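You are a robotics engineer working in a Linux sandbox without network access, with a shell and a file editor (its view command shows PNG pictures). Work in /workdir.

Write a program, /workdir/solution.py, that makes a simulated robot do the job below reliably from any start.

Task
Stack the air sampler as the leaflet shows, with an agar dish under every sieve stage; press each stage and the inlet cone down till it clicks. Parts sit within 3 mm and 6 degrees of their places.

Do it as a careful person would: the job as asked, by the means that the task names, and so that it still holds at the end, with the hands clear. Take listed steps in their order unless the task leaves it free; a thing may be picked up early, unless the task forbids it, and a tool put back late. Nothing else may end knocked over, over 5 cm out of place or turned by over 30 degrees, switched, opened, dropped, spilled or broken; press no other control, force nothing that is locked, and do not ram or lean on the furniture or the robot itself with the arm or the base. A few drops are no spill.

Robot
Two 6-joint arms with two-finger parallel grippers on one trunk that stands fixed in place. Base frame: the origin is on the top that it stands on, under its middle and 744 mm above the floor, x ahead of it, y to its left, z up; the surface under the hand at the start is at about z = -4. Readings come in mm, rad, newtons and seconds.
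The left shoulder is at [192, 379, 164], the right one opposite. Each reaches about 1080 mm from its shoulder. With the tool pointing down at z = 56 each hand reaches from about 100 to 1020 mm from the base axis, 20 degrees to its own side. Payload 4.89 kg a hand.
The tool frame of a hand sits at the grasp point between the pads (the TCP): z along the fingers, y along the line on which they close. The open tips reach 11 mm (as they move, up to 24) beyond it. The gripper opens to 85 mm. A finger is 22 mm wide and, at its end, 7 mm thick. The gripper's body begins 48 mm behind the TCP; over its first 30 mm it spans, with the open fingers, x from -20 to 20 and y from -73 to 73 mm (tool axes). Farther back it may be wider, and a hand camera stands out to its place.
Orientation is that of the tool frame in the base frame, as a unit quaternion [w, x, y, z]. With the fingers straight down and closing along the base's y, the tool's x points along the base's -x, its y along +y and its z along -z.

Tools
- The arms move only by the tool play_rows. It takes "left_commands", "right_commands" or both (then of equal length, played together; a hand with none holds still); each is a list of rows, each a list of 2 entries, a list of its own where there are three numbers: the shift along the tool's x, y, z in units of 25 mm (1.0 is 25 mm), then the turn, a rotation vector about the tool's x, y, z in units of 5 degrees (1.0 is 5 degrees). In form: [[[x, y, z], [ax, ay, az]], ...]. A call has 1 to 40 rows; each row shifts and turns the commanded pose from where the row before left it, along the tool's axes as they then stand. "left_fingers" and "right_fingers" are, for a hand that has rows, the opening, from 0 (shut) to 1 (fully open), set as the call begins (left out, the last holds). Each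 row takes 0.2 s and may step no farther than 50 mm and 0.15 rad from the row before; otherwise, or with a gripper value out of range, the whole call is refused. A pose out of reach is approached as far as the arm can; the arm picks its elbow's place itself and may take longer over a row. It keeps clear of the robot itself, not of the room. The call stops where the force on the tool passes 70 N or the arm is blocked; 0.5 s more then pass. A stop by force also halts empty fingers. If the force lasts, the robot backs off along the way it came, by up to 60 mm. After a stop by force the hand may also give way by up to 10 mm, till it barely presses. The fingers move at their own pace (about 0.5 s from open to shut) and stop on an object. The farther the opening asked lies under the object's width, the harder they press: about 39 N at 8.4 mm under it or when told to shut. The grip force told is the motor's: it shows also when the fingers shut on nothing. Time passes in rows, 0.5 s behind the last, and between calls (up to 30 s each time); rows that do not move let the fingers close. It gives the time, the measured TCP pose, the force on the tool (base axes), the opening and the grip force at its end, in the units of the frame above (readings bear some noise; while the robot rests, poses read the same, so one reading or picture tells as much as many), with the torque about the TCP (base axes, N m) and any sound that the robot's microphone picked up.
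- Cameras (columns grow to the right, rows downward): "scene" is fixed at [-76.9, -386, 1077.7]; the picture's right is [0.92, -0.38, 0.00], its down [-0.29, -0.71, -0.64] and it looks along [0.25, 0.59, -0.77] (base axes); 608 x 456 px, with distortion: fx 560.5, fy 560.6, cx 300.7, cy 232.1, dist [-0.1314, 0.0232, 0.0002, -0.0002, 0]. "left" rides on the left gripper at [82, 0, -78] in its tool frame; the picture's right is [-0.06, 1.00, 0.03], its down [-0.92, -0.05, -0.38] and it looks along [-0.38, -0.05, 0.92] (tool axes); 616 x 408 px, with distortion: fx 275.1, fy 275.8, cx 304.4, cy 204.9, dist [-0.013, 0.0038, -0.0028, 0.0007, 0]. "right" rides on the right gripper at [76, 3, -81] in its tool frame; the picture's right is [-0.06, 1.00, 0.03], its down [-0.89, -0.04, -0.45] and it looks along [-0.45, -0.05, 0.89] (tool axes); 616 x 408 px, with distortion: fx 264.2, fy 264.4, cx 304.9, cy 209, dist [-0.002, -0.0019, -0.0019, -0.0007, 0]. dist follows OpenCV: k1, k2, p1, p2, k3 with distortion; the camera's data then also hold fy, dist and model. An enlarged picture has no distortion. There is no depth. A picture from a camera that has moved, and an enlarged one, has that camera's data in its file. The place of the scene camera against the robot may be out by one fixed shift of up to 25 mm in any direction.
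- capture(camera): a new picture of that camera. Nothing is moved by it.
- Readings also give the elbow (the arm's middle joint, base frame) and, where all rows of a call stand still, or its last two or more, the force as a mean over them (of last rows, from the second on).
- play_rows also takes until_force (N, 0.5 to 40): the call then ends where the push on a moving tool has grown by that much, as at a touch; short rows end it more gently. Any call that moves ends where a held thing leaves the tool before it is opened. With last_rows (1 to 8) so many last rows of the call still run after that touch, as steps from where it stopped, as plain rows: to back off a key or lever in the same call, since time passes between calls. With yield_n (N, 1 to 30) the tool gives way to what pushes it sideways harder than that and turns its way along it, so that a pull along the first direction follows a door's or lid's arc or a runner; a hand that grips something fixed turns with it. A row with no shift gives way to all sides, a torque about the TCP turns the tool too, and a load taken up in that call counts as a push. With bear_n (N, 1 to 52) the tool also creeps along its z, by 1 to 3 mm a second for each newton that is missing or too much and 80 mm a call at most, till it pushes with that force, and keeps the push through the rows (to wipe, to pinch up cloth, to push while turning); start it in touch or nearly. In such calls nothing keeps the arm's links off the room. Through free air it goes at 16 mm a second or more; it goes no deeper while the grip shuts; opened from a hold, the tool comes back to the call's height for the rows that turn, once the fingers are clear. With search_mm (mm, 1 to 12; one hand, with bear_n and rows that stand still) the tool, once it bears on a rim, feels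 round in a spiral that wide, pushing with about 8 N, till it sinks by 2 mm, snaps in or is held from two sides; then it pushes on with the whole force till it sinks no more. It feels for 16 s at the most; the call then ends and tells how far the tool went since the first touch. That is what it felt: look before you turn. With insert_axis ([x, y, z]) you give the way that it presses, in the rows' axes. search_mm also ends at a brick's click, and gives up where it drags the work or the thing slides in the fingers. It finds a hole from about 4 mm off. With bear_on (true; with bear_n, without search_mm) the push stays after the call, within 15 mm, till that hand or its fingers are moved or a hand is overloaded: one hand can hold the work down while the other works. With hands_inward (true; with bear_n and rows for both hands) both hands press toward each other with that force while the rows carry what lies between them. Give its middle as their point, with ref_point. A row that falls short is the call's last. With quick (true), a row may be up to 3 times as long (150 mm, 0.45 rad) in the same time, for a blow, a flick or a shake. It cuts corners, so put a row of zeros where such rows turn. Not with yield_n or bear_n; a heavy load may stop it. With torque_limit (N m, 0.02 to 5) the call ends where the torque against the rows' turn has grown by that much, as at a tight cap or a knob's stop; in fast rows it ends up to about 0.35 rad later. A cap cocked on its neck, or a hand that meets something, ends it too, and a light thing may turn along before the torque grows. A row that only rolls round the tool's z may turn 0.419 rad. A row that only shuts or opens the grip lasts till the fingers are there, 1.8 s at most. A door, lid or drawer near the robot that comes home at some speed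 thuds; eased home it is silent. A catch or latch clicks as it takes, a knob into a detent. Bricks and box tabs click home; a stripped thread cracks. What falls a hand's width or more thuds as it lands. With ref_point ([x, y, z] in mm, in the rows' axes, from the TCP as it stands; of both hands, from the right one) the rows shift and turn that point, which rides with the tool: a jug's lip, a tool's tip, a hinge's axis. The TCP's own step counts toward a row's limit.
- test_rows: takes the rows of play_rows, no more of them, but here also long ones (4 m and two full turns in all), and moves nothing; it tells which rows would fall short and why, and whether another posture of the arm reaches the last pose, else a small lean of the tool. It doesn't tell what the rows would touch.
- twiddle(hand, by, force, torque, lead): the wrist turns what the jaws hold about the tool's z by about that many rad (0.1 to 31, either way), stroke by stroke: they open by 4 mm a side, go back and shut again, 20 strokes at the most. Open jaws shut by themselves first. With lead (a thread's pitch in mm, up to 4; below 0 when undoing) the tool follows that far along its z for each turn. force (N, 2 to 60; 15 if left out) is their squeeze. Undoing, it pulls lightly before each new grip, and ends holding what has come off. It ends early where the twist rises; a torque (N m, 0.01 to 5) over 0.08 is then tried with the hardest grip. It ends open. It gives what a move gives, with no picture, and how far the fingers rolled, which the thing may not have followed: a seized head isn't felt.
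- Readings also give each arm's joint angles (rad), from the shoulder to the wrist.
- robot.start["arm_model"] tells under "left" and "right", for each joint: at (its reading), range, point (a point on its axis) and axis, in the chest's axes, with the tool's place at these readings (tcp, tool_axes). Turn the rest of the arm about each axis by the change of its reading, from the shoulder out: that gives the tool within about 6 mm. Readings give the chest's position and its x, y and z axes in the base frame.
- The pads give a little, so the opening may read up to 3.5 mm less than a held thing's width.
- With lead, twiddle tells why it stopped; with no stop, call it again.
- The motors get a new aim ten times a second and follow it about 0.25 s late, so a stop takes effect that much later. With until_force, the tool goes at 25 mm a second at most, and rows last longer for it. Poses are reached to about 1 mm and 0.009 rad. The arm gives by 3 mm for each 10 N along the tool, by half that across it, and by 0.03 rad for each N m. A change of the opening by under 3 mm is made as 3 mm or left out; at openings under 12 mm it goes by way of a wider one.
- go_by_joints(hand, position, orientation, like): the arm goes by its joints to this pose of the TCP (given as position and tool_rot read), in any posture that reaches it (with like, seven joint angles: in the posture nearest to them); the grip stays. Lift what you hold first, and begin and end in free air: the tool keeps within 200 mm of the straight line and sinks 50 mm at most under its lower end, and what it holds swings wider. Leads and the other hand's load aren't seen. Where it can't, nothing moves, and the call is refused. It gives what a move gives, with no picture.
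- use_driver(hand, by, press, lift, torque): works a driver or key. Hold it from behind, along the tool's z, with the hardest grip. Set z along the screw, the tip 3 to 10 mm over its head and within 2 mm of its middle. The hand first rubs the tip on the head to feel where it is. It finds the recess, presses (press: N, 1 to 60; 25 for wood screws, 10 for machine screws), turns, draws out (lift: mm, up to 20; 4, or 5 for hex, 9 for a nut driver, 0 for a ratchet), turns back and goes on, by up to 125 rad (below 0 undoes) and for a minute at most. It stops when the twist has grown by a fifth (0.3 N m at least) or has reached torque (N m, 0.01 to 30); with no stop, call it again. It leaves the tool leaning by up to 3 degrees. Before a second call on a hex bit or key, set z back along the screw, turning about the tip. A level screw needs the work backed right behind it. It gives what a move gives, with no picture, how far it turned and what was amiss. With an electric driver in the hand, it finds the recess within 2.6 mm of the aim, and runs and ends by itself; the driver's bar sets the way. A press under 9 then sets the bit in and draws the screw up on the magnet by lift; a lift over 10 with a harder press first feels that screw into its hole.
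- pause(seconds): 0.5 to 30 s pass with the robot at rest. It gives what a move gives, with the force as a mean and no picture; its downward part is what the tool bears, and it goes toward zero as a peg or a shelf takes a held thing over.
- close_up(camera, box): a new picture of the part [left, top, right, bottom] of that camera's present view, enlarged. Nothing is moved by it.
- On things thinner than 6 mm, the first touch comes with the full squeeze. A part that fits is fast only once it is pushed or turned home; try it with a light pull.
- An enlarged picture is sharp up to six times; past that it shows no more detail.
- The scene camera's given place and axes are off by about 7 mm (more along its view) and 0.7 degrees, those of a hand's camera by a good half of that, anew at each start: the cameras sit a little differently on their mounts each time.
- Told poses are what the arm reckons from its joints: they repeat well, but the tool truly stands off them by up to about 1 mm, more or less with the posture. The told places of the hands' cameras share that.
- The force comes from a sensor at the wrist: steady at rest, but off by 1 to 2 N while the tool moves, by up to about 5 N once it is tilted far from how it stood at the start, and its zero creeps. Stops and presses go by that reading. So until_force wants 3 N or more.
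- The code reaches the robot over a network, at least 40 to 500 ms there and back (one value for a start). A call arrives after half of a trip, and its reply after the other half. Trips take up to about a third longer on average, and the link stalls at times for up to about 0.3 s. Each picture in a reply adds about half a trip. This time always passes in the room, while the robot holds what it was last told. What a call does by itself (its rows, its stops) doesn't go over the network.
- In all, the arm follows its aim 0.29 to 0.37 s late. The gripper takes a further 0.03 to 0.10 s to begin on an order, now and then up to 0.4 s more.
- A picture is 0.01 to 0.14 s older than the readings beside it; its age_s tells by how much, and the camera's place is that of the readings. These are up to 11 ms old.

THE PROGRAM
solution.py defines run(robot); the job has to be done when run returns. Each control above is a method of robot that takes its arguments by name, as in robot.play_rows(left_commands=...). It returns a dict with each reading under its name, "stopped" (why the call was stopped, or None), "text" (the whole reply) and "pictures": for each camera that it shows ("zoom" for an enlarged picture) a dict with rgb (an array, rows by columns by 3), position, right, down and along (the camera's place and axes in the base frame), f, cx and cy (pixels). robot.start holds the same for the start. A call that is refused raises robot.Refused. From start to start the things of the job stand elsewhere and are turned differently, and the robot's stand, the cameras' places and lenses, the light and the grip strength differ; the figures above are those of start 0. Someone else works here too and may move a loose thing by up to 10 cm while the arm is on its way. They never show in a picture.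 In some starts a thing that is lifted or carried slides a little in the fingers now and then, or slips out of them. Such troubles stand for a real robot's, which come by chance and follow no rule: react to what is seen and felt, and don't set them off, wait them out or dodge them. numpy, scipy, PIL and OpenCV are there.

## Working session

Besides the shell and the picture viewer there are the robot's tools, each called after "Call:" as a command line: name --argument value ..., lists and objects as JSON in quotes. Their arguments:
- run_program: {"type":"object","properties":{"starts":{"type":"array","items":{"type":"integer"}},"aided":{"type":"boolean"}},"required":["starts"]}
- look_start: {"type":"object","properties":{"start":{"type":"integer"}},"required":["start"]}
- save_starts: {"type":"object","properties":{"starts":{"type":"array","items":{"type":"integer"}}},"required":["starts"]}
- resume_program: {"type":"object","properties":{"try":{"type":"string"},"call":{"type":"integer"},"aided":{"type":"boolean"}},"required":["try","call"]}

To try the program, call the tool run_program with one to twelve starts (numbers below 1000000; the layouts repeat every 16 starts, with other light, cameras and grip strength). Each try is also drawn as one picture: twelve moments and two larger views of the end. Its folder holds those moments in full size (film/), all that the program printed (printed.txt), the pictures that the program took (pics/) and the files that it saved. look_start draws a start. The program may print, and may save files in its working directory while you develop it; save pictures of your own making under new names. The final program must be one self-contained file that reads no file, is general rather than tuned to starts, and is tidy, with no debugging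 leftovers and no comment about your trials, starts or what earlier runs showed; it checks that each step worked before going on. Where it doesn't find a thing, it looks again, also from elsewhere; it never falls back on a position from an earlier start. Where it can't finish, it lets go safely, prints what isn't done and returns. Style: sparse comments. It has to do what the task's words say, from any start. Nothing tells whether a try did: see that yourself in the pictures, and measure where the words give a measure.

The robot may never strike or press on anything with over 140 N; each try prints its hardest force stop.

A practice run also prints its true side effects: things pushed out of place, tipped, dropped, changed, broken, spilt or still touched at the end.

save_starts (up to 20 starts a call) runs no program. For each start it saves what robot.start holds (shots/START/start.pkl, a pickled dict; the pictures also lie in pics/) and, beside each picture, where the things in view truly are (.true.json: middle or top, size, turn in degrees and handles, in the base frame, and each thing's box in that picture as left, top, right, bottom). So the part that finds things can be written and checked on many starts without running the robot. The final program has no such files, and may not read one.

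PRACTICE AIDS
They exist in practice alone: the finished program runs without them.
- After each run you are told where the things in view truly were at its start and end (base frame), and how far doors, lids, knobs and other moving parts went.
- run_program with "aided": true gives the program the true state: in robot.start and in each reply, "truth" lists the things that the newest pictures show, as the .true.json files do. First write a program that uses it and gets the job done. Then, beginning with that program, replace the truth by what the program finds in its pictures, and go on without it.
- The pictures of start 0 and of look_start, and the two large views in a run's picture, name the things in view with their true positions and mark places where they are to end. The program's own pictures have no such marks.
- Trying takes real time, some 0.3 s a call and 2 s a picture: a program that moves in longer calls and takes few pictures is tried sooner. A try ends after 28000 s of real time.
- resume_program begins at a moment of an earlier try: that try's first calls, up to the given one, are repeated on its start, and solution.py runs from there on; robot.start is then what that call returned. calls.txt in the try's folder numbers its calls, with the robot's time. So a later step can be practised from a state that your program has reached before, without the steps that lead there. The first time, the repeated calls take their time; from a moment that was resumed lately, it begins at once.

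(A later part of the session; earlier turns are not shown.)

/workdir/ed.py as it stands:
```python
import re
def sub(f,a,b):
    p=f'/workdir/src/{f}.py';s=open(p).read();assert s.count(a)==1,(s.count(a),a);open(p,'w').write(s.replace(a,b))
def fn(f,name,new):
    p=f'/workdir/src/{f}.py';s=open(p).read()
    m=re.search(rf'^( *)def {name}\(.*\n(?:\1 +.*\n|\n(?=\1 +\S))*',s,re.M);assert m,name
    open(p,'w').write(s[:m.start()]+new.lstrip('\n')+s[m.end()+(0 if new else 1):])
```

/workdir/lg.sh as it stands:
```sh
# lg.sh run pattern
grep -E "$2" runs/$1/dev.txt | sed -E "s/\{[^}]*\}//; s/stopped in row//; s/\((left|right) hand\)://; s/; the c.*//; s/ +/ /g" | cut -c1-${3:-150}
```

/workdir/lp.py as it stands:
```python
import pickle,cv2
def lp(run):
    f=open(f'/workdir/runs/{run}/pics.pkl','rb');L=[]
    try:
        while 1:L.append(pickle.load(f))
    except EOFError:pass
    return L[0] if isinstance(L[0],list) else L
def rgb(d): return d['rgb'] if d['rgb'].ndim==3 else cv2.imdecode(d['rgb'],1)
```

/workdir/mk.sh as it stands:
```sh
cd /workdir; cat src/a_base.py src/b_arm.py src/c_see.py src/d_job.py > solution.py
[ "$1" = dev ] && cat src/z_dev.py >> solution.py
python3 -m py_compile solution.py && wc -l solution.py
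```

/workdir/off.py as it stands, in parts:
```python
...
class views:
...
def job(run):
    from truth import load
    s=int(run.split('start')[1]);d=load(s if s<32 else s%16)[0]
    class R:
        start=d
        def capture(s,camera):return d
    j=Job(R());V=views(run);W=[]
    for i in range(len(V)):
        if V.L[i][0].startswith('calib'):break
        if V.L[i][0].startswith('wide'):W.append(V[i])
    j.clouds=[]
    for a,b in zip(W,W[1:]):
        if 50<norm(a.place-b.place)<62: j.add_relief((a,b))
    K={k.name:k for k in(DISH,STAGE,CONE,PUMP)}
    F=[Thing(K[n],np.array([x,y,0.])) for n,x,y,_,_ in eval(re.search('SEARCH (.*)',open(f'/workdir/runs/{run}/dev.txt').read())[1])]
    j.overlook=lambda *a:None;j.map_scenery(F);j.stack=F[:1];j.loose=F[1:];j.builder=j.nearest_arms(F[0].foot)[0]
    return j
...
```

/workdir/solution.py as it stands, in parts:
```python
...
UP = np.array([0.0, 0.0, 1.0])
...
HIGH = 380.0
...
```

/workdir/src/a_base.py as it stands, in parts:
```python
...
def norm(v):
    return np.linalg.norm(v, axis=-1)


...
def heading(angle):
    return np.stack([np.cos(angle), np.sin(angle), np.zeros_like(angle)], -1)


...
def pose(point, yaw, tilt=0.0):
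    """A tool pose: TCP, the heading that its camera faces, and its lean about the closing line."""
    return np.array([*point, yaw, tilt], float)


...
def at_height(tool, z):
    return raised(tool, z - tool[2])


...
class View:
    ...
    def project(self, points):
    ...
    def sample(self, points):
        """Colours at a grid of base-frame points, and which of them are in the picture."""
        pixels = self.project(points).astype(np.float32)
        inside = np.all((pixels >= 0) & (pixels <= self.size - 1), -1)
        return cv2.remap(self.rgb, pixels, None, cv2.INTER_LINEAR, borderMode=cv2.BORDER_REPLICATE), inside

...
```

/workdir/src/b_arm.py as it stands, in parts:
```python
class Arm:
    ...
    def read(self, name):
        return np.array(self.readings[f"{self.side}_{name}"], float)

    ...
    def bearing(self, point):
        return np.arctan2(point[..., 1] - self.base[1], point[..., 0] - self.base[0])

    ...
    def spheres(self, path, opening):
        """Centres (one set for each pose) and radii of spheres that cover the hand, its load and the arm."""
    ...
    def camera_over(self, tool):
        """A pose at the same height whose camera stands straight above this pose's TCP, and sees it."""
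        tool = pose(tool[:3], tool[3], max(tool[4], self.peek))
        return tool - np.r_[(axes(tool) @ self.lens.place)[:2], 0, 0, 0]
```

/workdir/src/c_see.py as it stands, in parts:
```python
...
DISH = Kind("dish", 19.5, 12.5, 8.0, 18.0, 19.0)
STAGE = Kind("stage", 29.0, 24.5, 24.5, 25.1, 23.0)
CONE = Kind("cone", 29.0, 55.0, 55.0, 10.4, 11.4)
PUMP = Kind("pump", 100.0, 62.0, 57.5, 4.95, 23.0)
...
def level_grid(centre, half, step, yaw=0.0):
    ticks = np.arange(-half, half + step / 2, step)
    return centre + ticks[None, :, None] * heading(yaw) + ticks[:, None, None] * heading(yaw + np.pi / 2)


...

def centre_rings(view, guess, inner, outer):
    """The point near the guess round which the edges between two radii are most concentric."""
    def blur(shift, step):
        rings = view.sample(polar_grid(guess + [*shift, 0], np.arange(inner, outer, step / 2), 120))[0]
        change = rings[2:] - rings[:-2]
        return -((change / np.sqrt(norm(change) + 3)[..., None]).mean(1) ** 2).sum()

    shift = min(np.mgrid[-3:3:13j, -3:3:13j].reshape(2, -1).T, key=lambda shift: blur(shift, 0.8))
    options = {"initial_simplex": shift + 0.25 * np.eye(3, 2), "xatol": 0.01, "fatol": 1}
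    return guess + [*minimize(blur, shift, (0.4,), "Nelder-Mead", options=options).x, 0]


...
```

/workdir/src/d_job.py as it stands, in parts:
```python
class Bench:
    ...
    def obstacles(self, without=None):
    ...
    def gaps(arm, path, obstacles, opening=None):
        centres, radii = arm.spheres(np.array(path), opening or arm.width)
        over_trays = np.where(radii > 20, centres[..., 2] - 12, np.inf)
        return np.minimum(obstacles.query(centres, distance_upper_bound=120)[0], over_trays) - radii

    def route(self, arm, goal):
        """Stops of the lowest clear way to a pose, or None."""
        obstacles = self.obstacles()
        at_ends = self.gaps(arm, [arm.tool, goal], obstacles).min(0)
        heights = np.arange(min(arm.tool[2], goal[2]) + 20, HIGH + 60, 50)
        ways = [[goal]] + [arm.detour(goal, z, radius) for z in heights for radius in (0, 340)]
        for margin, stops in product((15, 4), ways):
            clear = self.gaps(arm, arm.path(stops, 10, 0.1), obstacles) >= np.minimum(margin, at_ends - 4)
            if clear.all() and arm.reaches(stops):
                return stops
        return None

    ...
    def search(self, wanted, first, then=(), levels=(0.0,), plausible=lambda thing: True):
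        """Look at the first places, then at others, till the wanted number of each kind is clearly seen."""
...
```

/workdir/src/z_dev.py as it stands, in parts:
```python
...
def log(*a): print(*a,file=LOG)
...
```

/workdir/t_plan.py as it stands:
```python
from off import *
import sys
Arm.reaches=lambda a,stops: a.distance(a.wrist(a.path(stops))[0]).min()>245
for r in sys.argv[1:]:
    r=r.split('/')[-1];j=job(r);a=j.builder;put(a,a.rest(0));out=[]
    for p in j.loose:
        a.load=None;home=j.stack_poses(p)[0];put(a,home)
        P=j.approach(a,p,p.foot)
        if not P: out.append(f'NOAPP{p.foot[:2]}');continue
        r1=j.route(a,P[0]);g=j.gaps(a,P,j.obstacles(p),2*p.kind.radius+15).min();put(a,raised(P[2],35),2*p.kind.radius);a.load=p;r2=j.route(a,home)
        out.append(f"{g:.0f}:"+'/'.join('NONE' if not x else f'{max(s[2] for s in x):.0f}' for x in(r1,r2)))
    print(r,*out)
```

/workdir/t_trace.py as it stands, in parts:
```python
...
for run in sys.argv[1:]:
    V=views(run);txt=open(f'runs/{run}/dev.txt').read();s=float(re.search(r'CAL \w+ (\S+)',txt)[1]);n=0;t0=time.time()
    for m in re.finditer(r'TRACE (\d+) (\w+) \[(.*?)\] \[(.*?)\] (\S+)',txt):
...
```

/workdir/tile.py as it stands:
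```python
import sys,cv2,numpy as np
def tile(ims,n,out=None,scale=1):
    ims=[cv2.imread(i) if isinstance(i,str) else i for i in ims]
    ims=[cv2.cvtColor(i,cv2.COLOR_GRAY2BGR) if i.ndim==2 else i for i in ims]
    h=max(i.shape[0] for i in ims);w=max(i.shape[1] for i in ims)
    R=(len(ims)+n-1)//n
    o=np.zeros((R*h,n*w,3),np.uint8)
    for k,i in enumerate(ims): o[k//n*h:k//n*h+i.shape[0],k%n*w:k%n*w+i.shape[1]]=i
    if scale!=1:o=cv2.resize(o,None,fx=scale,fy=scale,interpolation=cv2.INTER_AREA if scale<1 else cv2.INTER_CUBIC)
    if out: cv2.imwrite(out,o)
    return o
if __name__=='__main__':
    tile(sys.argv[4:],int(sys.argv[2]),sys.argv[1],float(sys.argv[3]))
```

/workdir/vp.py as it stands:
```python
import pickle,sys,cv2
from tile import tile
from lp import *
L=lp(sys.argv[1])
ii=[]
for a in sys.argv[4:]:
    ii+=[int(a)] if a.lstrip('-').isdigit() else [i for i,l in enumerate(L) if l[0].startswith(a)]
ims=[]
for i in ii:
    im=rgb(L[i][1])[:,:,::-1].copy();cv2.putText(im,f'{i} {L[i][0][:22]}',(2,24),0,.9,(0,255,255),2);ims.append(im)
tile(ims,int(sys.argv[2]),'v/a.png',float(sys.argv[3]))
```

```bash
cd /workdir && python3 - <<'E'
from ed import *
sub('d_job','product((15, 4), ways)','product((15, 4, -4), ways)')
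E
sh mk.sh dev; python3 t_plan.py 017_start5; free -m | head -2
```

```text
1071 solution.py
017_start5 32:65/127 21:65/127 34:65/127 24:127/133 25:65/127 38:65/127 18:74/136 4:244/136 22:74/136 46:74/136 27:74/136 22:74/136 20:166/166
               total        used        free      shared  buff/cache   available
Mem:            3984         375        3035          13         802        3609
```

Call:
run_program --starts '[101,102,105,106,108,110,111,114,6,14]'

```text
start 101: the program ran to its end; ended at 793 s after 531 calls; force stops 0; side effects: none; picture: runs/018_start101/film.png
truly, at the start (base frame, mm): small agar dish middle [211.0, 143.0, 8.0], turned 161.0 degrees; small agar dish middle [249.0, 40.0, 8.0], turned -53.0 degrees; small agar dish middle [331.0, 147.0, 8.0], turned 98.0 degrees; small agar dish middle [332.0, 55.0, 8.0], turned -102.0 degrees; small agar dish middle [393.0, 140.0, 8.0], turned 23.0 degrees; small agar dish middle [414.0, 67.0, 8.0], turned -56.0 degrees; purple sieve stage middle [198.0, 775.0, 14.0], turned -123.0 degrees; blue sieve stage middle [289.0, 677.0, 14.0], turned 128.0 degrees; green sieve stage middle [219.0, 700.0, 14.0], turned 174.0 degrees; yellow sieve stage middle [281.0, 790.0, 14.0], turned 139.0 degrees; orange sieve stage middle [545.0, 717.0, 10.0], turned 131.0 degrees; red sieve stage middle [422.0, 702.0, 14.0], turned -50.0 degrees; inlet cone middle [472.0, 98.0, 30.0], turned 67.0 degrees; teal t-shirt middle [473.0, 1062.0, 47.0], its own corners (two of the hem, then the upper outer ends) [[319.0, 1004.0, 45.0], [312.0, 1095.0, 46.0], [410.0, 1157.0, 47.0], [426.0, 957.0, 46.0]], the middle of its top edge [290.0, 1047.0, 39.0], 28% lying open; folded teal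 t-shirt middle [459.0, 1057.0, 27.0], turned 96.0 degrees; sieve tray middle [304.0, 744.0, 5.0], turned -94.0 degrees
truly, at the end (base frame, mm): small agar dish middle [355.0, 444.0, 104.0], turned 142.0 degrees; purple sieve stage middle [355.0, 443.0, 69.0], turned 131.0 degrees; blue sieve stage middle [355.0, 443.0, 89.0], turned 143.0 degrees; green sieve stage middle [355.0, 443.0, 110.0], turned 59.0 degrees; yellow sieve stage middle [355.0, 443.0, 130.0], turned 92.0 degrees; orange sieve stage middle [355.0, 443.0, 151.0], turned 86.0 degrees; red sieve stage middle [355.0, 443.0, 171.0], turned -71.0 degrees; inlet cone middle [355.0, 443.0, 207.0], turned 127.0 degrees; air sampler pump middle [355.0, 443.0, 29.0], turned -98.0 degrees; sampler leaflet middle [616.0, 434.0, 132.0], turned -88.0 degrees
Trouble: stopped in row 1 (left hand): the held thing left the tool; the commanded pose is now the measured one.
Trouble: stopped in row 9 (left hand): the held thing left the tool; the commanded pose is now the measured one.
The sampler is stacked.

start 102: the program crashed; ended at 1303 s after 1159 calls; force stops 0; side effects: none; picture: runs/018_start102/film.png
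truly, at the start (base frame, mm): small agar dish middle [131.0, 187.0, 8.0], turned -28.0 degrees; small agar dish middle [129.0, 73.0, 8.0], turned -119.0 degrees; small agar dish middle [213.0, 188.0, 8.0], turned -167.0 degrees; small agar dish middle [235.0, 54.0, 8.0], turned -85.0 degrees; small agar dish middle [309.0, 186.0, 8.0], turned -104.0 degrees; small agar dish middle [299.0, 86.0, 8.0], turned -9.0 degrees; purple sieve stage middle [243.0, 770.0, 13.0], turned -40.0 degrees; blue sieve stage middle [321.0, 746.0, 13.0], turned 150.0 degrees; green sieve stage middle [253.0, 650.0, 13.0], turned -75.0 degrees; yellow sieve stage middle [364.0, 683.0, 13.0], turned -124.0 degrees; orange sieve stage middle [152.0, 747.0, 13.0], turned -37.0 degrees; red sieve stage middle [149.0, 623.0, 13.0], turned -13.0 degrees; inlet cone middle [352.0, 114.0, 27.0], turned 28.0 degrees; teal t-shirt middle [430.0, 1039.0, 47.0], its own corners (two of the hem, then the upper outer ends) [[276.0, 985.0, 45.0], [270.0, 1076.0, 46.0], [369.0, 1136.0, 47.0], [381.0, 935.0, 46.0]], the middle of its top edge [247.0, 1028.0, 38.0], 28% lying open; folded teal t-shirt middle [416.0, 1034.0, 27.0], turned 95.0 degrees; blue plug middle [496.0, -84.0, 5.0], turned -177.0 degrees
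truly, at the end (base frame, mm): small agar dish middle [308.0, 407.0, 150.0], turned 45.0 degrees; purple sieve stage middle [307.0, 408.0, 62.0], turned -130.0 degrees; blue sieve stage middle [307.0, 408.0, 81.0], turned 89.0 degrees; green sieve stage middle [307.0, 408.0, 100.0], turned -120.0 degrees; yellow sieve stage middle [307.0, 408.0, 118.0], turned -153.0 degrees; orange sieve stage middle [307.0, 408.0, 137.0], turned -112.0 degrees; red sieve stage middle [145.0, 619.0, 13.0], turned -13.0 degrees; inlet cone middle [352.0, 114.0, 27.0], turned 28.0 degrees; sampler leaflet middle [572.0, 340.0, 120.0], turned -90.0 degrees; air sampler pump middle [307.0, 408.0, 26.0], turned -67.0 degrees
Trouble: something is in the fingers' way.
Trouble: stopped in row 6 (left hand): the held thing left the tool; the commanded pose is now the measured one.
Trouble: the dish is not where it was.
Trouble: stopped in row 3 (left hand): the held thing left the tool; the commanded pose is now the measured one.
Trouble: no red is to be seen.
Trouble: the fingers missed the stage.
Trouble: no red is to be seen.
Trouble: the fingers missed the stage.
too long

start 105: the program ran to its end; ended at 1121 s after 1172 calls; force stops 0; side effects: none; picture: runs/018_start105/film.png
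truly, at the start (base frame, mm): small agar dish middle [201.0, -307.0, 1.0], turned -26.0 degrees; small agar dish middle [178.0, -426.0, 1.0], turned -32.0 degrees; small agar dish middle [258.0, -291.0, 1.0], turned -80.0 degrees; small agar dish middle [279.0, -427.0, 1.0], turned 138.0 degrees; small agar dish middle [357.0, -292.0, 1.0], turned 65.0 degrees; small agar dish middle [359.0, -414.0, 1.0], turned -176.0 degrees; purple sieve stage middle [331.0, 297.0, 7.0], turned -112.0 degrees; blue sieve stage middle [315.0, 200.0, 7.0], turned 44.0 degrees; green sieve stage middle [397.0, 199.0, 7.0], turned 85.0 degrees; yellow sieve stage middle [203.0, 196.0, 7.0], turned -151.0 degrees; orange sieve stage middle [215.0, 326.0, 7.0], turned 53.0 degrees; red sieve stage middle [438.0, 280.0, 7.0], turned 126.0 degrees; inlet cone middle [420.0, -365.0, 22.0], turned 113.0 degrees; sampler leaflet middle [611.0, -17.0, 122.0], turned -91.0 degrees; blue plug middle [550.0, -515.0, -2.0], turned -177.0 degrees; yellow plug middle [581.0, -514.0, -2.0], turned -177.0 degrees
truly, at the end (base frame, mm): small agar dish middle [354.0, -18.0, 134.0], turned 3.0 degrees; small agar dish middle [354.0, -18.0, 154.0], turned 58.0 degrees; purple sieve stage middle [354.0, -19.0, 61.0], turned -127.0 degrees; blue sieve stage middle [354.0, -19.0, 80.0], turned 39.0 degrees; green sieve stage middle [354.0, -19.0, 100.0], turned 84.0 degrees; yellow sieve stage middle [354.0, -19.0, 120.0], turned -135.0 degrees; orange sieve stage middle [354.0, -19.0, 140.0], turned 38.0 degrees; red sieve stage middle [354.0, -19.0, 160.0], turned 126.0 degrees; inlet cone middle [354.0, -19.0, 195.0], turned 169.0 degrees; air sampler pump middle [354.0, -19.0, 22.0], turned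 -91.0 degrees; sampler leaflet middle [611.0, -17.0, 122.0], turned -91.0 degrees; teal t-shirt middle [493.0, 608.0, 41.0], its own corners (two of the hem, then the upper outer ends) [[338.0, 555.0, 38.0], [333.0, 647.0, 40.0], [433.0, 705.0, 40.0], [443.0, 505.0, 40.0]], the middle of its top edge [309.0, 599.0, 32.0], 28% lying open; folded teal t-shirt middle [479.0, 603.0, 20.0], turned 94.0 degrees
Trouble: there is no clear way.
The sampler is stacked.

start 106: the program ran to its end; ended at 673 s after 486 calls; force stops 0; side effects: none; picture: runs/018_start106/film.png
truly, at the start (base frame, mm): small agar dish middle [213.0, 96.0, 10.0], turned -110.0 degrees; small agar dish middle [194.0, 0.0, 10.0], turned 157.0 degrees; small agar dish middle [282.0, 118.0, 10.0], turned 2.0 degrees; small agar dish middle [295.0, -4.0, 10.0], turned -20.0 degrees; small agar dish middle [383.0, 114.0, 10.0], turned 61.0 degrees; small agar dish middle [352.0, -11.0, 10.0], turned -110.0 degrees; purple sieve stage middle [299.0, 674.0, 16.0], turned 137.0 degrees; blue sieve stage middle [401.0, 652.0, 16.0], turned -5.0 degrees; green sieve stage middle [645.0, 720.0, 12.0], turned -44.0 degrees; yellow sieve stage middle [310.0, 772.0, 16.0], turned 135.0 degrees; orange sieve stage middle [516.0, 704.0, 16.0], turned -72.0 degrees; red sieve stage middle [402.0, 747.0, 16.0], turned 36.0 degrees; inlet cone middle [409.0, 51.0, 31.0], turned 29.0 degrees; sieve tray middle [391.0, 705.0, 7.0], turned -100.0 degrees; agar tray middle [313.0, 63.0, 7.0], turned -90.0 degrees; blue plug middle [496.0, -132.0, 7.0], turned 173.0 degrees
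truly, at the end (base frame, mm): small agar dish middle [373.0, 388.0, 121.0], turned -14.0 degrees; blue sieve stage middle [373.0, 389.0, 87.0], turned -35.0 degrees; green sieve stage middle [373.0, 389.0, 107.0], turned -44.0 degrees; orange sieve stage middle [373.0, 389.0, 146.0], turned -102.0 degrees; red sieve stage middle [373.0, 389.0, 165.0], turned -9.0 degrees; inlet cone middle [373.0, 389.0, 200.0], turned 73.0 degrees; air sampler pump middle [373.0, 389.0, 30.0], turned -112.0 degrees; fermenter controller middle [383.0, -530.0, 66.0], turned 54.0 degrees; blue plug middle [426.0, -728.0, 7.0], turned 173.0 degrees; sampler leaflet middle [660.0, 413.0, 129.0], turned -99.0 degrees; yellow plug middle [457.0, -732.0, 7.0], turned 173.0 degrees; red plug middle [492.0, -736.0, 7.0], turned 173.0 degrees
The sampler is stacked.

start 108: the program ran to its end; ended at 671 s after 796 calls; force stops 0; side effects: none; picture: runs/018_start108/film.png
truly, at the start (base frame, mm): small agar dish middle [427.0, -216.0, 2.0], turned 118.0 degrees; small agar dish middle [346.0, -157.0, 2.0], turned -105.0 degrees; small agar dish middle [361.0, -252.0, 2.0], turned -170.0 degrees; small agar dish middle [292.0, -212.0, 2.0], turned -131.0 degrees; small agar dish middle [298.0, -328.0, 2.0], turned -101.0 degrees; small agar dish middle [245.0, -272.0, 2.0], turned 17.0 degrees; purple sieve stage middle [857.0, -624.0, 8.0], turned 130.0 degrees; blue sieve stage middle [695.0, -651.0, 8.0], turned -133.0 degrees; green sieve stage middle [787.0, -713.0, 8.0], turned 95.0 degrees; yellow sieve stage middle [651.0, -731.0, 8.0], turned 43.0 degrees; orange sieve stage middle [727.0, -799.0, 8.0], turned 73.0 degrees; red sieve stage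 middle [778.0, -566.0, 8.0], turned -149.0 degrees; inlet cone middle [245.0, -348.0, 22.0], turned 113.0 degrees; air sampler pump middle [511.0, -497.0, 22.0], turned 128.0 degrees; sampler leaflet middle [286.0, -630.0, 115.0], turned 132.0 degrees; agar tray middle [312.0, -256.0, 0.0], turned 139.0 degrees
truly, at the end (base frame, mm): small agar dish middle [512.0, -497.0, 52.0], turned 74.0 degrees; small agar dish middle [511.0, -496.0, 71.0], turned -150.0 degrees; small agar dish middle [512.0, -497.0, 89.0], turned 161.0 degrees; small agar dish middle [511.0, -497.0, 108.0], turned -176.0 degrees; purple sieve stage middle [511.0, -497.0, 58.0], turned 145.0 degrees; blue sieve stage middle [511.0, -497.0, 76.0], turned -132.0 degrees; green sieve stage middle [511.0, -497.0, 95.0], turned 95.0 degrees; yellow sieve stage middle [511.0, -497.0, 113.0], turned 57.0 degrees; orange sieve stage middle [511.0, -497.0, 132.0], turned 89.0 degrees; red sieve stage middle [511.0, -497.0, 150.0], turned -164.0 degrees; inlet cone middle [511.0, -497.0, 183.0], turned 114.0 degrees; air sampler pump middle [511.0, -497.0, 22.0], turned 128.0 degrees; sampler leaflet middle [281.0, -633.0, 115.0], turned 134.0 degrees
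The sampler is stacked.

start 110: the program ran to its end; ended at 955 s after 1140 calls; force stops 0; side effects: none; picture: runs/018_start110/film.png
truly, at the start (base frame, mm): small agar dish middle [203.0, -190.0, 6.0], turned -135.0 degrees; small agar dish middle [196.0, -285.0, 6.0], turned -26.0 degrees; small agar dish middle [268.0, -183.0, 6.0], turned -25.0 degrees; small agar dish middle [294.0, -274.0, 6.0], turned -48.0 degrees; small agar dish middle [383.0, -192.0, 6.0], turned -88.0 degrees; small agar dish middle [383.0, -307.0, 6.0], turned -51.0 degrees; purple sieve stage middle [240.0, 317.0, 11.0], turned 128.0 degrees; blue sieve stage middle [392.0, 321.0, 11.0], turned 137.0 degrees; green sieve stage middle [297.0, 410.0, 11.0], turned 146.0 degrees; yellow sieve stage middle [220.0, 384.0, 11.0], turned -141.0 degrees; orange sieve stage middle [313.0, 344.0, 11.0], turned -97.0 degrees; red sieve stage middle [407.0, 410.0, 11.0], turned 14.0 degrees; inlet cone middle [428.0, -240.0, 25.0], turned -157.0 degrees; sampler leaflet middle [622.0, 137.0, 120.0], turned -89.0 degrees; air sampler pump middle [377.0, 88.0, 25.0], turned -76.0 degrees; sieve tray middle [310.0, 380.0, 2.0], turned -77.0 degrees
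truly, at the end (base frame, mm): small agar dish middle [378.0, 88.0, 150.0], turned -71.0 degrees; small agar dish middle [377.0, 88.0, 131.0], turned -21.0 degrees; purple sieve stage middle [377.0, 88.0, 62.0], turned -142.0 degrees; blue sieve stage middle [377.0, 88.0, 80.0], turned 108.0 degrees; green sieve stage middle [377.0, 88.0, 99.0], turned 130.0 degrees; yellow sieve stage middle [377.0, 88.0, 118.0], turned -81.0 degrees; orange sieve stage middle [377.0, 88.0, 137.0], turned -142.0 degrees; red sieve stage middle [377.0, 88.0, 156.0], turned -31.0 degrees; inlet cone middle [377.0, 88.0, 189.0], turned -141.0 degrees; air sampler pump middle [377.0, 88.0, 25.0], turned -76.0 degrees; sampler leaflet middle [622.0, 137.0, 120.0], turned -89.0 degrees
Trouble: the dish is not home.
The sampler is stacked.

start 111: the program ran to its end; ended at 824 s after 1075 calls; force stops 0; side effects: none; picture: runs/018_start111/film.png
truly, at the start (base frame, mm): small agar dish middle [204.0, -421.0, 8.0], turned 171.0 degrees; small agar dish middle [199.0, -517.0, 8.0], turned 37.0 degrees; small agar dish middle [269.0, -403.0, 8.0], turned 81.0 degrees; small agar dish middle [320.0, -508.0, 8.0], turned -27.0 degrees; small agar dish middle [380.0, -392.0, 8.0], turned -5.0 degrees; small agar dish middle [404.0, -495.0, 8.0], turned 14.0 degrees; purple sieve stage middle [219.0, 271.0, 14.0], turned 84.0 degrees; blue sieve stage middle [193.0, 178.0, 14.0], turned -48.0 degrees; green sieve stage middle [321.0, 217.0, 14.0], turned -166.0 degrees; yellow sieve stage middle [420.0, 175.0, 14.0], turned -110.0 degrees; orange sieve stage middle [315.0, 134.0, 14.0], turned -157.0 degrees; red sieve stage middle [439.0, 109.0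, 14.0], turned 58.0 degrees; inlet cone middle [442.0, -437.0, 29.0], turned 8.0 degrees; sampler leaflet middle [625.0, -87.0, 129.0], turned -83.0 degrees; agar tray middle [323.0, -449.0, 4.0], turned -76.0 degrees; air sampler pump middle [352.0, -129.0, 29.0], turned -92.0 degrees
truly, at the end (base frame, mm): small agar dish middle [352.0, -129.0, 160.0], turned -129.0 degrees; purple sieve stage middle [352.0, -129.0, 67.0], turned 107.0 degrees; blue sieve stage middle [352.0, -129.0, 87.0], turned -63.0 degrees; green sieve stage middle [353.0, -129.0, 106.0], turned 164.0 degrees; yellow sieve stage middle [353.0, -129.0, 126.0], turned -155.0 degrees; orange sieve stage middle [353.0, -129.0, 146.0], turned 174.0 degrees; red sieve stage middle [353.0, -129.0, 166.0], turned 30.0 degrees; inlet cone middle [353.0, -129.0, 201.0], turned 67.0 degrees; air sampler pump middle [352.0, -129.0, 29.0], turned -92.0 degrees; sampler leaflet middle [625.0, -87.0, 129.0], turned -83.0 degrees
Trouble: stopped in row 3 (right hand): the held thing left the tool; the commanded pose is now the measured one.
The sampler is stacked.

start 114: the program ran to its end; ended at 762 s after 474 calls; force stops 0; side effects: none; picture: runs/018_start114/film.png
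truly, at the start (base frame, mm): small agar dish middle [212.0, 87.0, 8.0], turned -93.0 degrees; small agar dish middle [222.0, -12.0, 8.0], turned -11.0 degrees; small agar dish middle [294.0, 120.0, 8.0], turned -179.0 degrees; small agar dish middle [285.0, 29.0, 8.0], turned 57.0 degrees; small agar dish middle [383.0, 86.0, 8.0], turned 146.0 degrees; small agar dish middle [343.0, -11.0, 8.0], turned 82.0 degrees; purple sieve stage middle [308.0, 658.0, 14.0], turned -89.0 degrees; blue sieve stage middle [503.0, 627.0, 14.0], turned 122.0 degrees; green sieve stage middle [402.0, 641.0, 14.0], turned 147.0 degrees; yellow sieve stage middle [483.0, 545.0, 14.0], turned -164.0 degrees; orange sieve stage middle [376.0, 575.0, 14.0], turned 178.0 degrees; red sieve stage middle [252.0, 593.0, 14.0], turned -133.0 degrees; inlet cone middle [439.0, 62.0, 28.0], turned -100.0 degrees; sampler leaflet middle [619.0, 199.0, 121.0], turned -84.0 degrees; agar tray middle [318.0, 51.0, 5.0], turned -89.0 degrees; air sampler pump middle [396.0, 334.0, 27.0], turned -101.0 degrees
truly, at the end (base frame, mm): small agar dish middle [397.0, 334.0, 95.0], turned 118.0 degrees; small agar dish middle [397.0, 333.0, 132.0], turned -19.0 degrees; small agar dish middle [397.0, 333.0, 151.0], turned 142.0 degrees; purple sieve stage middle [396.0, 334.0, 64.0], turned -134.0 degrees; blue sieve stage middle [396.0, 334.0, 82.0], turned 92.0 degrees; green sieve stage middle [396.0, 334.0, 101.0], turned 117.0 degrees; yellow sieve stage middle [397.0, 334.0, 119.0], turned -179.0 degrees; orange sieve stage middle [397.0, 334.0, 138.0], turned 148.0 degrees; red sieve stage middle [397.0, 334.0, 157.0], turned 166.0 degrees; inlet cone middle [397.0, 334.0, 190.0],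 turned -54.0 degrees; air sampler pump middle [396.0, 334.0, 27.0], turned -101.0 degrees; sampler leaflet middle [619.0, 199.0, 121.0], turned -84.0 degrees; fermenter controller middle [507.0, -570.0, 66.0], turned 94.0 degrees; blue plug middle [482.0, -783.0, 6.0], turned 176.0 degrees
The sampler is stacked.

start 6: the program ran to its end; ended at 788 s after 758 calls; force stops 0; side effects: none; picture: runs/018_start6/film.png
truly, at the start (base frame, mm): small agar dish middle [129.0, 73.0, 8.0], turned -119.0 degrees; small agar dish middle [213.0, 188.0, 8.0], turned -167.0 degrees; small agar dish middle [235.0, 54.0, 8.0], turned -85.0 degrees; small agar dish middle [309.0, 186.0, 8.0], turned -104.0 degrees; small agar dish middle [299.0, 86.0, 8.0], turned -9.0 degrees; purple sieve stage middle [243.0, 770.0, 13.0], turned -40.0 degrees; blue sieve stage middle [321.0, 746.0, 13.0], turned 150.0 degrees; green sieve stage middle [253.0, 650.0, 13.0], turned -75.0 degrees; yellow sieve stage middle [364.0, 683.0, 13.0], turned -124.0 degrees; orange sieve stage middle [152.0, 747.0, 13.0], turned -37.0 degrees; red sieve stage middle [149.0, 623.0, 13.0], turned -13.0 degrees; inlet cone middle [352.0, 114.0, 27.0], turned 28.0 degrees; sieve tray middle [241.0, 717.0, 5.0], turned -70.0 degrees; teal t-shirt middle [430.0, 1039.0, 47.0], its own corners (two of the hem, then the upper outer ends) [[276.0, 985.0, 45.0], [270.0, 1076.0, 46.0], [369.0, 1136.0, 47.0], [381.0, 935.0, 46.0]], the middle of its top edge [247.0, 1028.0, 38.0], 28% lying open; folded teal t-shirt middle [416.0, 1034.0, 27.0], turned 95.0 degrees; folded teal t-shirt middle [410.0, 1039.0, 7.0], turned 92.0 degrees
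truly, at the end (base frame, mm): small agar dish middle [307.0, 408.0, 149.0], turned 47.0 degrees; purple sieve stage middle [307.0, 408.0, 62.0], turned -135.0 degrees; blue sieve stage middle [307.0, 408.0, 81.0], turned 89.0 degrees; green sieve stage middle [307.0, 408.0, 99.0], turned -120.0 degrees; yellow sieve stage middle [307.0, 408.0, 118.0], turned -154.0 degrees; orange sieve stage middle [307.0, 408.0, 136.0], turned -112.0 degrees; red sieve stage middle [307.0, 408.0, 155.0], turned -103.0 degrees; inlet cone middle [307.0, 408.0, 188.0], turned 88.0 degrees; air sampler pump middle [307.0, 408.0, 26.0], turned -67.0 degrees; sampler leaflet middle [572.0, 340.0, 120.0], turned -90.0 degrees
Trouble: something is in the fingers' way.
Trouble: the dish is not where it was.
The sampler is stacked.

start 14: the program ran to its end; ended at 1278 s after 1156 calls; force stops 0; side effects: none; picture: runs/018_start14/film.png
truly, at the start (base frame, mm): small agar dish middle [203.0, -190.0, 6.0], turned -135.0 degrees; small agar dish middle [196.0, -285.0, 6.0], turned -26.0 degrees; small agar dish middle [268.0, -183.0, 6.0], turned -25.0 degrees; small agar dish middle [294.0, -274.0, 6.0], turned -48.0 degrees; small agar dish middle [383.0, -192.0, 6.0], turned -88.0 degrees; small agar dish middle [383.0, -307.0, 6.0], turned -51.0 degrees; purple sieve stage middle [240.0, 317.0, 11.0], turned 128.0 degrees; blue sieve stage middle [392.0, 321.0, 11.0], turned 137.0 degrees; green sieve stage middle [297.0, 410.0, 11.0], turned 146.0 degrees; yellow sieve stage middle [220.0, 384.0, 11.0], turned -141.0 degrees; orange sieve stage middle [313.0, 344.0, 11.0], turned -97.0 degrees; red sieve stage middle [407.0, 410.0, 11.0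], turned 14.0 degrees; inlet cone middle [428.0, -240.0, 25.0], turned -157.0 degrees; sampler leaflet middle [622.0, 137.0, 120.0], turned -89.0 degrees; air sampler pump middle [377.0, 88.0, 25.0], turned -76.0 degrees; yellow plug middle [608.0, -410.0, 3.0], turned -176.0 degrees
truly, at the end (base frame, mm): small agar dish middle [377.0, 87.0, 150.0], turned -11.0 degrees; small agar dish middle [376.0, 88.0, 112.0], turned -18.0 degrees; small agar dish middle [377.0, 88.0, 131.0], turned -6.0 degrees; purple sieve stage middle [377.0, 88.0, 62.0], turned -164.0 degrees; blue sieve stage middle [377.0, 88.0, 80.0], turned 93.0 degrees; green sieve stage middle [377.0, 88.0, 99.0], turned 133.0 degrees; yellow sieve stage middle [377.0, 87.0, 118.0], turned -96.0 degrees; orange sieve stage middle [377.0, 87.0, 137.0], turned -142.0 degrees; red sieve stage middle [377.0, 87.0, 156.0], turned -31.0 degrees; inlet cone middle [377.0, 87.0, 189.0], turned -141.0 degrees; air sampler pump middle [377.0, 88.0, 25.0], turned -76.0 degrees; sampler leaflet middle [622.0, 137.0, 120.0], turned -89.0 degrees
Trouble: stopped in row 6 (left hand): the held thing left the tool; the commanded pose is now the measured one.
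Trouble: stopped in row 3 (left hand): the held thing left the tool; the commanded pose is now the measured one.
The sampler is stacked.
```

```bash
cd /workdir && sh lg.sh 018_start102 . 150 | awk '/APPR left red/{f=1} f' | grep -v -E "overlook|None|\[\]" | head -64
```

```text
BARE [345.32 557.68 -1.57]
APPR left red [150.36 627.41 27.51 1.83 0.3 ]
APPR left red [347.96 560.32 23.51 0.79 0.3 ]
 860 l fingers<pick 2 [362.4 617.9 380.6 0.52 0.15] F [ 0.9 -0.5 -0.6] w 68.4 0.1 
 864 l move<go<pick 12 [140. 681. 77.4 1.83 0.3 ] F [-0.1 -0.5 -0.8] w 68.4 0.0 
TRACE 97 stage [151.33 623.8 25.02] [149.17 622.7 25.02] 0.922 [ 1. 15.93]
MEAS red [149.17 622.7 2.43]
 867 l move<pick 6 [148.3 627.3 51.8 1.83 0.3 ] F [ 0. -0.7 -1.3] w 68.4 0.0 
 871 l feel<straddle 20 [148.7 626.2 31.4 1.83 0.3 ] F [-0.8 -0.1 -0.2] w 68.4 0.8 13 touch
 872 l move<straddle 1 [147.7 625.8 35.5 1.83 0.29] F [-0.3 -0.1 -1.2] w 68.4 0.1 
FLOOR red 2.43 7.99
 875 l fingers<pick 2 [147.7 625.9 35.7 1.83 0.29] F [-0.6 0. -1.2] w 53.1 45.4 
 876 l move<pick 3 [148.1 625.7 71.1 1.83 0.3 ] F [-0.1 0. -1.1] w 42.0 0.1 3 the held thing left the tool
!! pick 3 the held thing left the tool
 878 l move<let_go 4 [148.3 625.5 116. 1.83 0.3 ] F [-0.2 -0.6 -1. ] w 45.3 0.0 
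 882 l move<try_go<make_room 9 [259.6 731.6 380.7 1. -0. ] F [ 0.3 -0.1 -0.3] w 45.3 0.1 
 947 l move<try_go<make_room 19 [258.6 728.8 379.6 1. -0. ] F [ 0.9 0.7 -0.1] w 45.3 0.0 
 984 r move<try_go<make_room 19 [ 260.7 -730.4 378.5 -1. 0. ] F [0.6 0.5 0.1] w 85.2 0.0 
 spot 119 stage [(144, 616, 0.93)]
SEARCH [('stage', 144, 616, 0.93, 14)]
BARE [346.06 557.82 -1.57]
APPR left red [143.84 619.69 27.51 1.83 0.3 ]
APPR left red [348.7 560.46 23.51 0.79 0.3 ]
 1058 l fingers<pick 2 [364.4 615. 380.7 0.5 0.15] F [ 0.3 0.2 -0.6] w 69.3 0.0 
 1062 l move<go<pick 12 [133.4 673.8 77. 1.84 0.3 ] F [ 0.4 -0.2 -0.9] w 69.3 0.1 
TRACE 123 stage [144.81 616.08 25.02] [141.82 617.33 25.02] 0.922 [ 1. 16.43]
MEAS red [141.82 617.33 2.43]
 1065 l move<pick 6 [140.9 620.7 52. 1.83 0.29] F [ 0.1 0.1 -0.9] w 69.3 0.0 
 1070 l feel<straddle 20 [140.7 621.4 21. 1.83 0.3 ] F [ 0.1 -0.6 0.6] w 69.3 0.1 18 touch
 1072 l move<straddle 1 [141.5 620.3 26.9 1.83 0.3 ] F [ 0. -0.3 -1.8] w 69.3 0.0 
FLOOR red 2.47 -0.61
 1078 l fingers<pick 2 [141.3 620.6 27. 1.84 0.3 ] F [-0.2 -0.5 -1. ] w 56.7 44.9 
 1080 l fingers<pick 2 [141.3 620.6 27. 1.83 0.3 ] F [-0.3 -0.4 -1.4] w 68.7 0.2 
!! pick the fingers missed the stage
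 1082 l move<let_go 4 [141.1 620.7 72.6 1.83 0.3 ] F [-0.1 -0.4 -1.8] w 68.7 0.1 
 1085 l move<try_go<make_room 11 [261.3 732.4 378.9 1. 0.01] F [ 0.2 0.4 -0.4] w 68.7 0.1 
 1153 l move<try_go<make_room 19 [259.4 730.4 378.4 1. -0.01] F [ 0.7 0.3 -0.3] w 68.7 0.1 
 1190 r move<try_go<make_room 19 [ 259.4 -730.3 377.2 -1.01 0. ] F [0.2 1.5 1.5] w 85.2 0.0 
 spot 145 stage [(144, 618, 0.94)]
SEARCH [('stage', 144, 618, 0.94, 14)]
BARE [352.01 557.01 -1.57]
APPR left red [143.73 622.08 27.51 1.83 0.3 ]
APPR left red [354.65 559.65 23.51 0.79 0.3 ]
 1248 l fingers<pick 2 [362.7 616. 380.2 0.51 0.16] F [ 0.5 -0.4 -0.3] w 68.7 0.1 
 1252 l move<go<pick 12 [134.9 676.5 76.4 1.84 0.3 ] F [ 0. -0.1 -0.6] w 68.7 0.0 
TRACE 149 stage [144.7 618.47 25.02] [143.74 618.26 25.02] 0.923 [ 1. 16.22]
MEAS red [143.74 618.26 2.43]
 1255 l move<pick 6 [143.4 622.2 51.6 1.83 0.3 ] F [-0.3 0. -0.7] w 68.7 0.1 
 1260 l feel<straddle 20 [143.3 623.2 21. 1.83 0.3 ] F [-0.1 -0.3 -0.7] w 68.7 0.0 18 touch
 1261 l move<straddle 1 [142.8 621.2 27.4 1.83 0.3 ] F [ 0. -0.5 -0.9] w 68.7 0.0 
FLOOR red 2.34 -0.11
 1267 l fingers<pick 2 [142.5 621.4 27.5 1.84 0.3 ] F [-0.7 0.5 -1.2] w 56.7 45.8 
 1269 l fingers<pick 2 [142.6 621.4 27.5 1.83 0.3 ] F [-0.4 -0.6 -0.9] w 68.7 0.1 
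!! pick the fingers missed the stage
 1271 l move<let_go 4 [143. 621.3 72.7 1.83 0.3 ] F [ 0. -0.1 -1. ] w 68.7 0.0 
 1274 l move<try_go<make_room 10 [260. 731.2 380.4 1. -0. ] F [ 0. 0. -1.4] w 68.7 0.0 
REAL 1183.1020855903625
```

```bash
cd /workdir && python3 vp.py 018_start102 3 0.55 123 149 99; sh lg.sh 018_start102 "overlook" 90 | awk '$1>878 && $1<990' | awk 'NR%2==0' | sed 's/move<try_go<overlook//; s/F.*//' | head -12
```

```text
 912 l  2 [421.4 425.7 379.9 -0.05 0.15] 
 920 l  2 [356.7 165.6 379.8 0.31 0.16] 
 930 l  2 [352.2 765.6 380.1 0.4 0.14] 
 940 l  2 [710.9 474.6 379.4 0.5 0.15] 
 956 r  2 [236.1 -77.1 379.7 2.09 0.14] 
 968 r  2 [ 362.4 -753.4 379.2 -0.9 0.15] 
 977 r  2 [ 711.5 -474.7 380.1 -1.2 0.15] 
```

View /workdir/v/a.png

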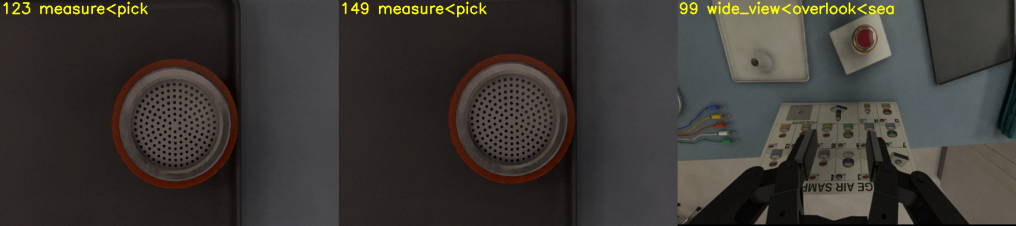

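```bash
cd /workdir && python3 - <<'E'
from ed import *
sub('c_see','''def centre_rings(''','''def straight_edges(view, centre, radius):
    """Points along straight edges, such as a tray's rim, that pass close by a round thing."""
    lines, strengths = [], []
    for yaw in np.arange(72) * np.pi / 72:
        grid = level_grid(centre, radius + 22, 1.0, yaw)
        colours, inside = view.sample(grid)
        clear = inside & (norm(grid - centre) > 1.15 * radius + 2)
        clear = clear[2:] & clear[:-2]
        steps = np.clip(np.log((colours[2:] + 10) / (colours[:-2] + 10)), -0.15, 0.15) * clear[..., None]
        strengths.append(norm(steps.sum(1)) / np.maximum(clear.sum(1), 30))
        lines.append(grid[1:-1, ::4])
    return np.array(lines)[np.array(strengths) > max(0.09, 0.8 * np.max(strengths))].reshape(-1, 3)


def centre_rings(''')
E
cat > t_edge.py <<'E'
from off import *
import sys,time
src=open('src/c_see.py').read();a=src.index('def straight_edges');exec(src[a:src.index('def centre_rings')].replace('return np.array(lines)','return np.max(strengths),np.array(lines)'))
K={k.name:k for k in(DISH,STAGE,CONE,PUMP)};R=[]
for run in sys.argv[1:]:
    run=run.split('/')[-1];V=views(run);txt=open(f'runs/{run}/dev.txt').read();s=float(re.search(r'CAL \w+ (\S+)',txt)[1])
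    for m in re.finditer(r'TRACE (\d+) (\w+) .*\nMEAS \w+ \[(.*?)\]\n((?:.*\n){4})',txt):
        if not V.L[int(m[1])][0].startswith('measure<pick'):continue
        v=V[int(m[1])];c=np.array(m[3].split(),float)+10*UP;r=s*K[m[2]].radius
        f=re.search(r'FLOOR \w+ \S+ (\S+)',m[4]);hit='fingers\' way' in m[4] or bool(f and float(f[1])>4)
        q,P=straight_edges(v,c,r);im=v.rgb.astype(np.uint8)[:,:,::-1].copy()
        for p in v.project(P):cv2.circle(im,tuple(np.int32(p)),2,(0,255,255),-1)
        cv2.putText(im,f'{q:.2f} {"HIT"*hit}',(5,50),0,1.8,(0,255,0),3);R.append((q,hit,cv2.resize(im,(170,113),interpolation=cv2.INTER_AREA)))
R.sort(key=lambda r:r[0]);print(len(R),np.histogram([r[0] for r in R],np.arange(0,.28,.02))[0],[round(r[0],2) for r in R if r[1]])
M=[r for r in R if .05<r[0]<.2];tile([M[int(i)][2] for i in np.linspace(0,len(M)-1,18)],6,'v/a.png')
E
python3 t_edge.py runs/018*; python3 - <<'E'
from off import *
j=job('018_start102');a=j.builder;O=j.obstacles()
b=a.bearing(np.array([149,622.]));t=a.camera_over(at_height(pose(a.base+290*heading(b),b,.15),HIGH));g=j.gaps(a,[t],O);print(t,g.min(),g.argmin(),g.shape,O.data[O.query(a.spheres(t[None],70)[0][0,g.argmin()])[1]])
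E
```

```text
164 [ 0  7 19 27 15 18  9  2  3  5  5  3 51  0] [0.26, 0.26, 0.26, 0.26, 0.26, 0.26, 0.26, 0.26, 0.26, 0.26]
[207.71 742.3  380.     1.16   0.15] 44.64127980668056 50 (1, 55) [208.  405.   57.5]
```

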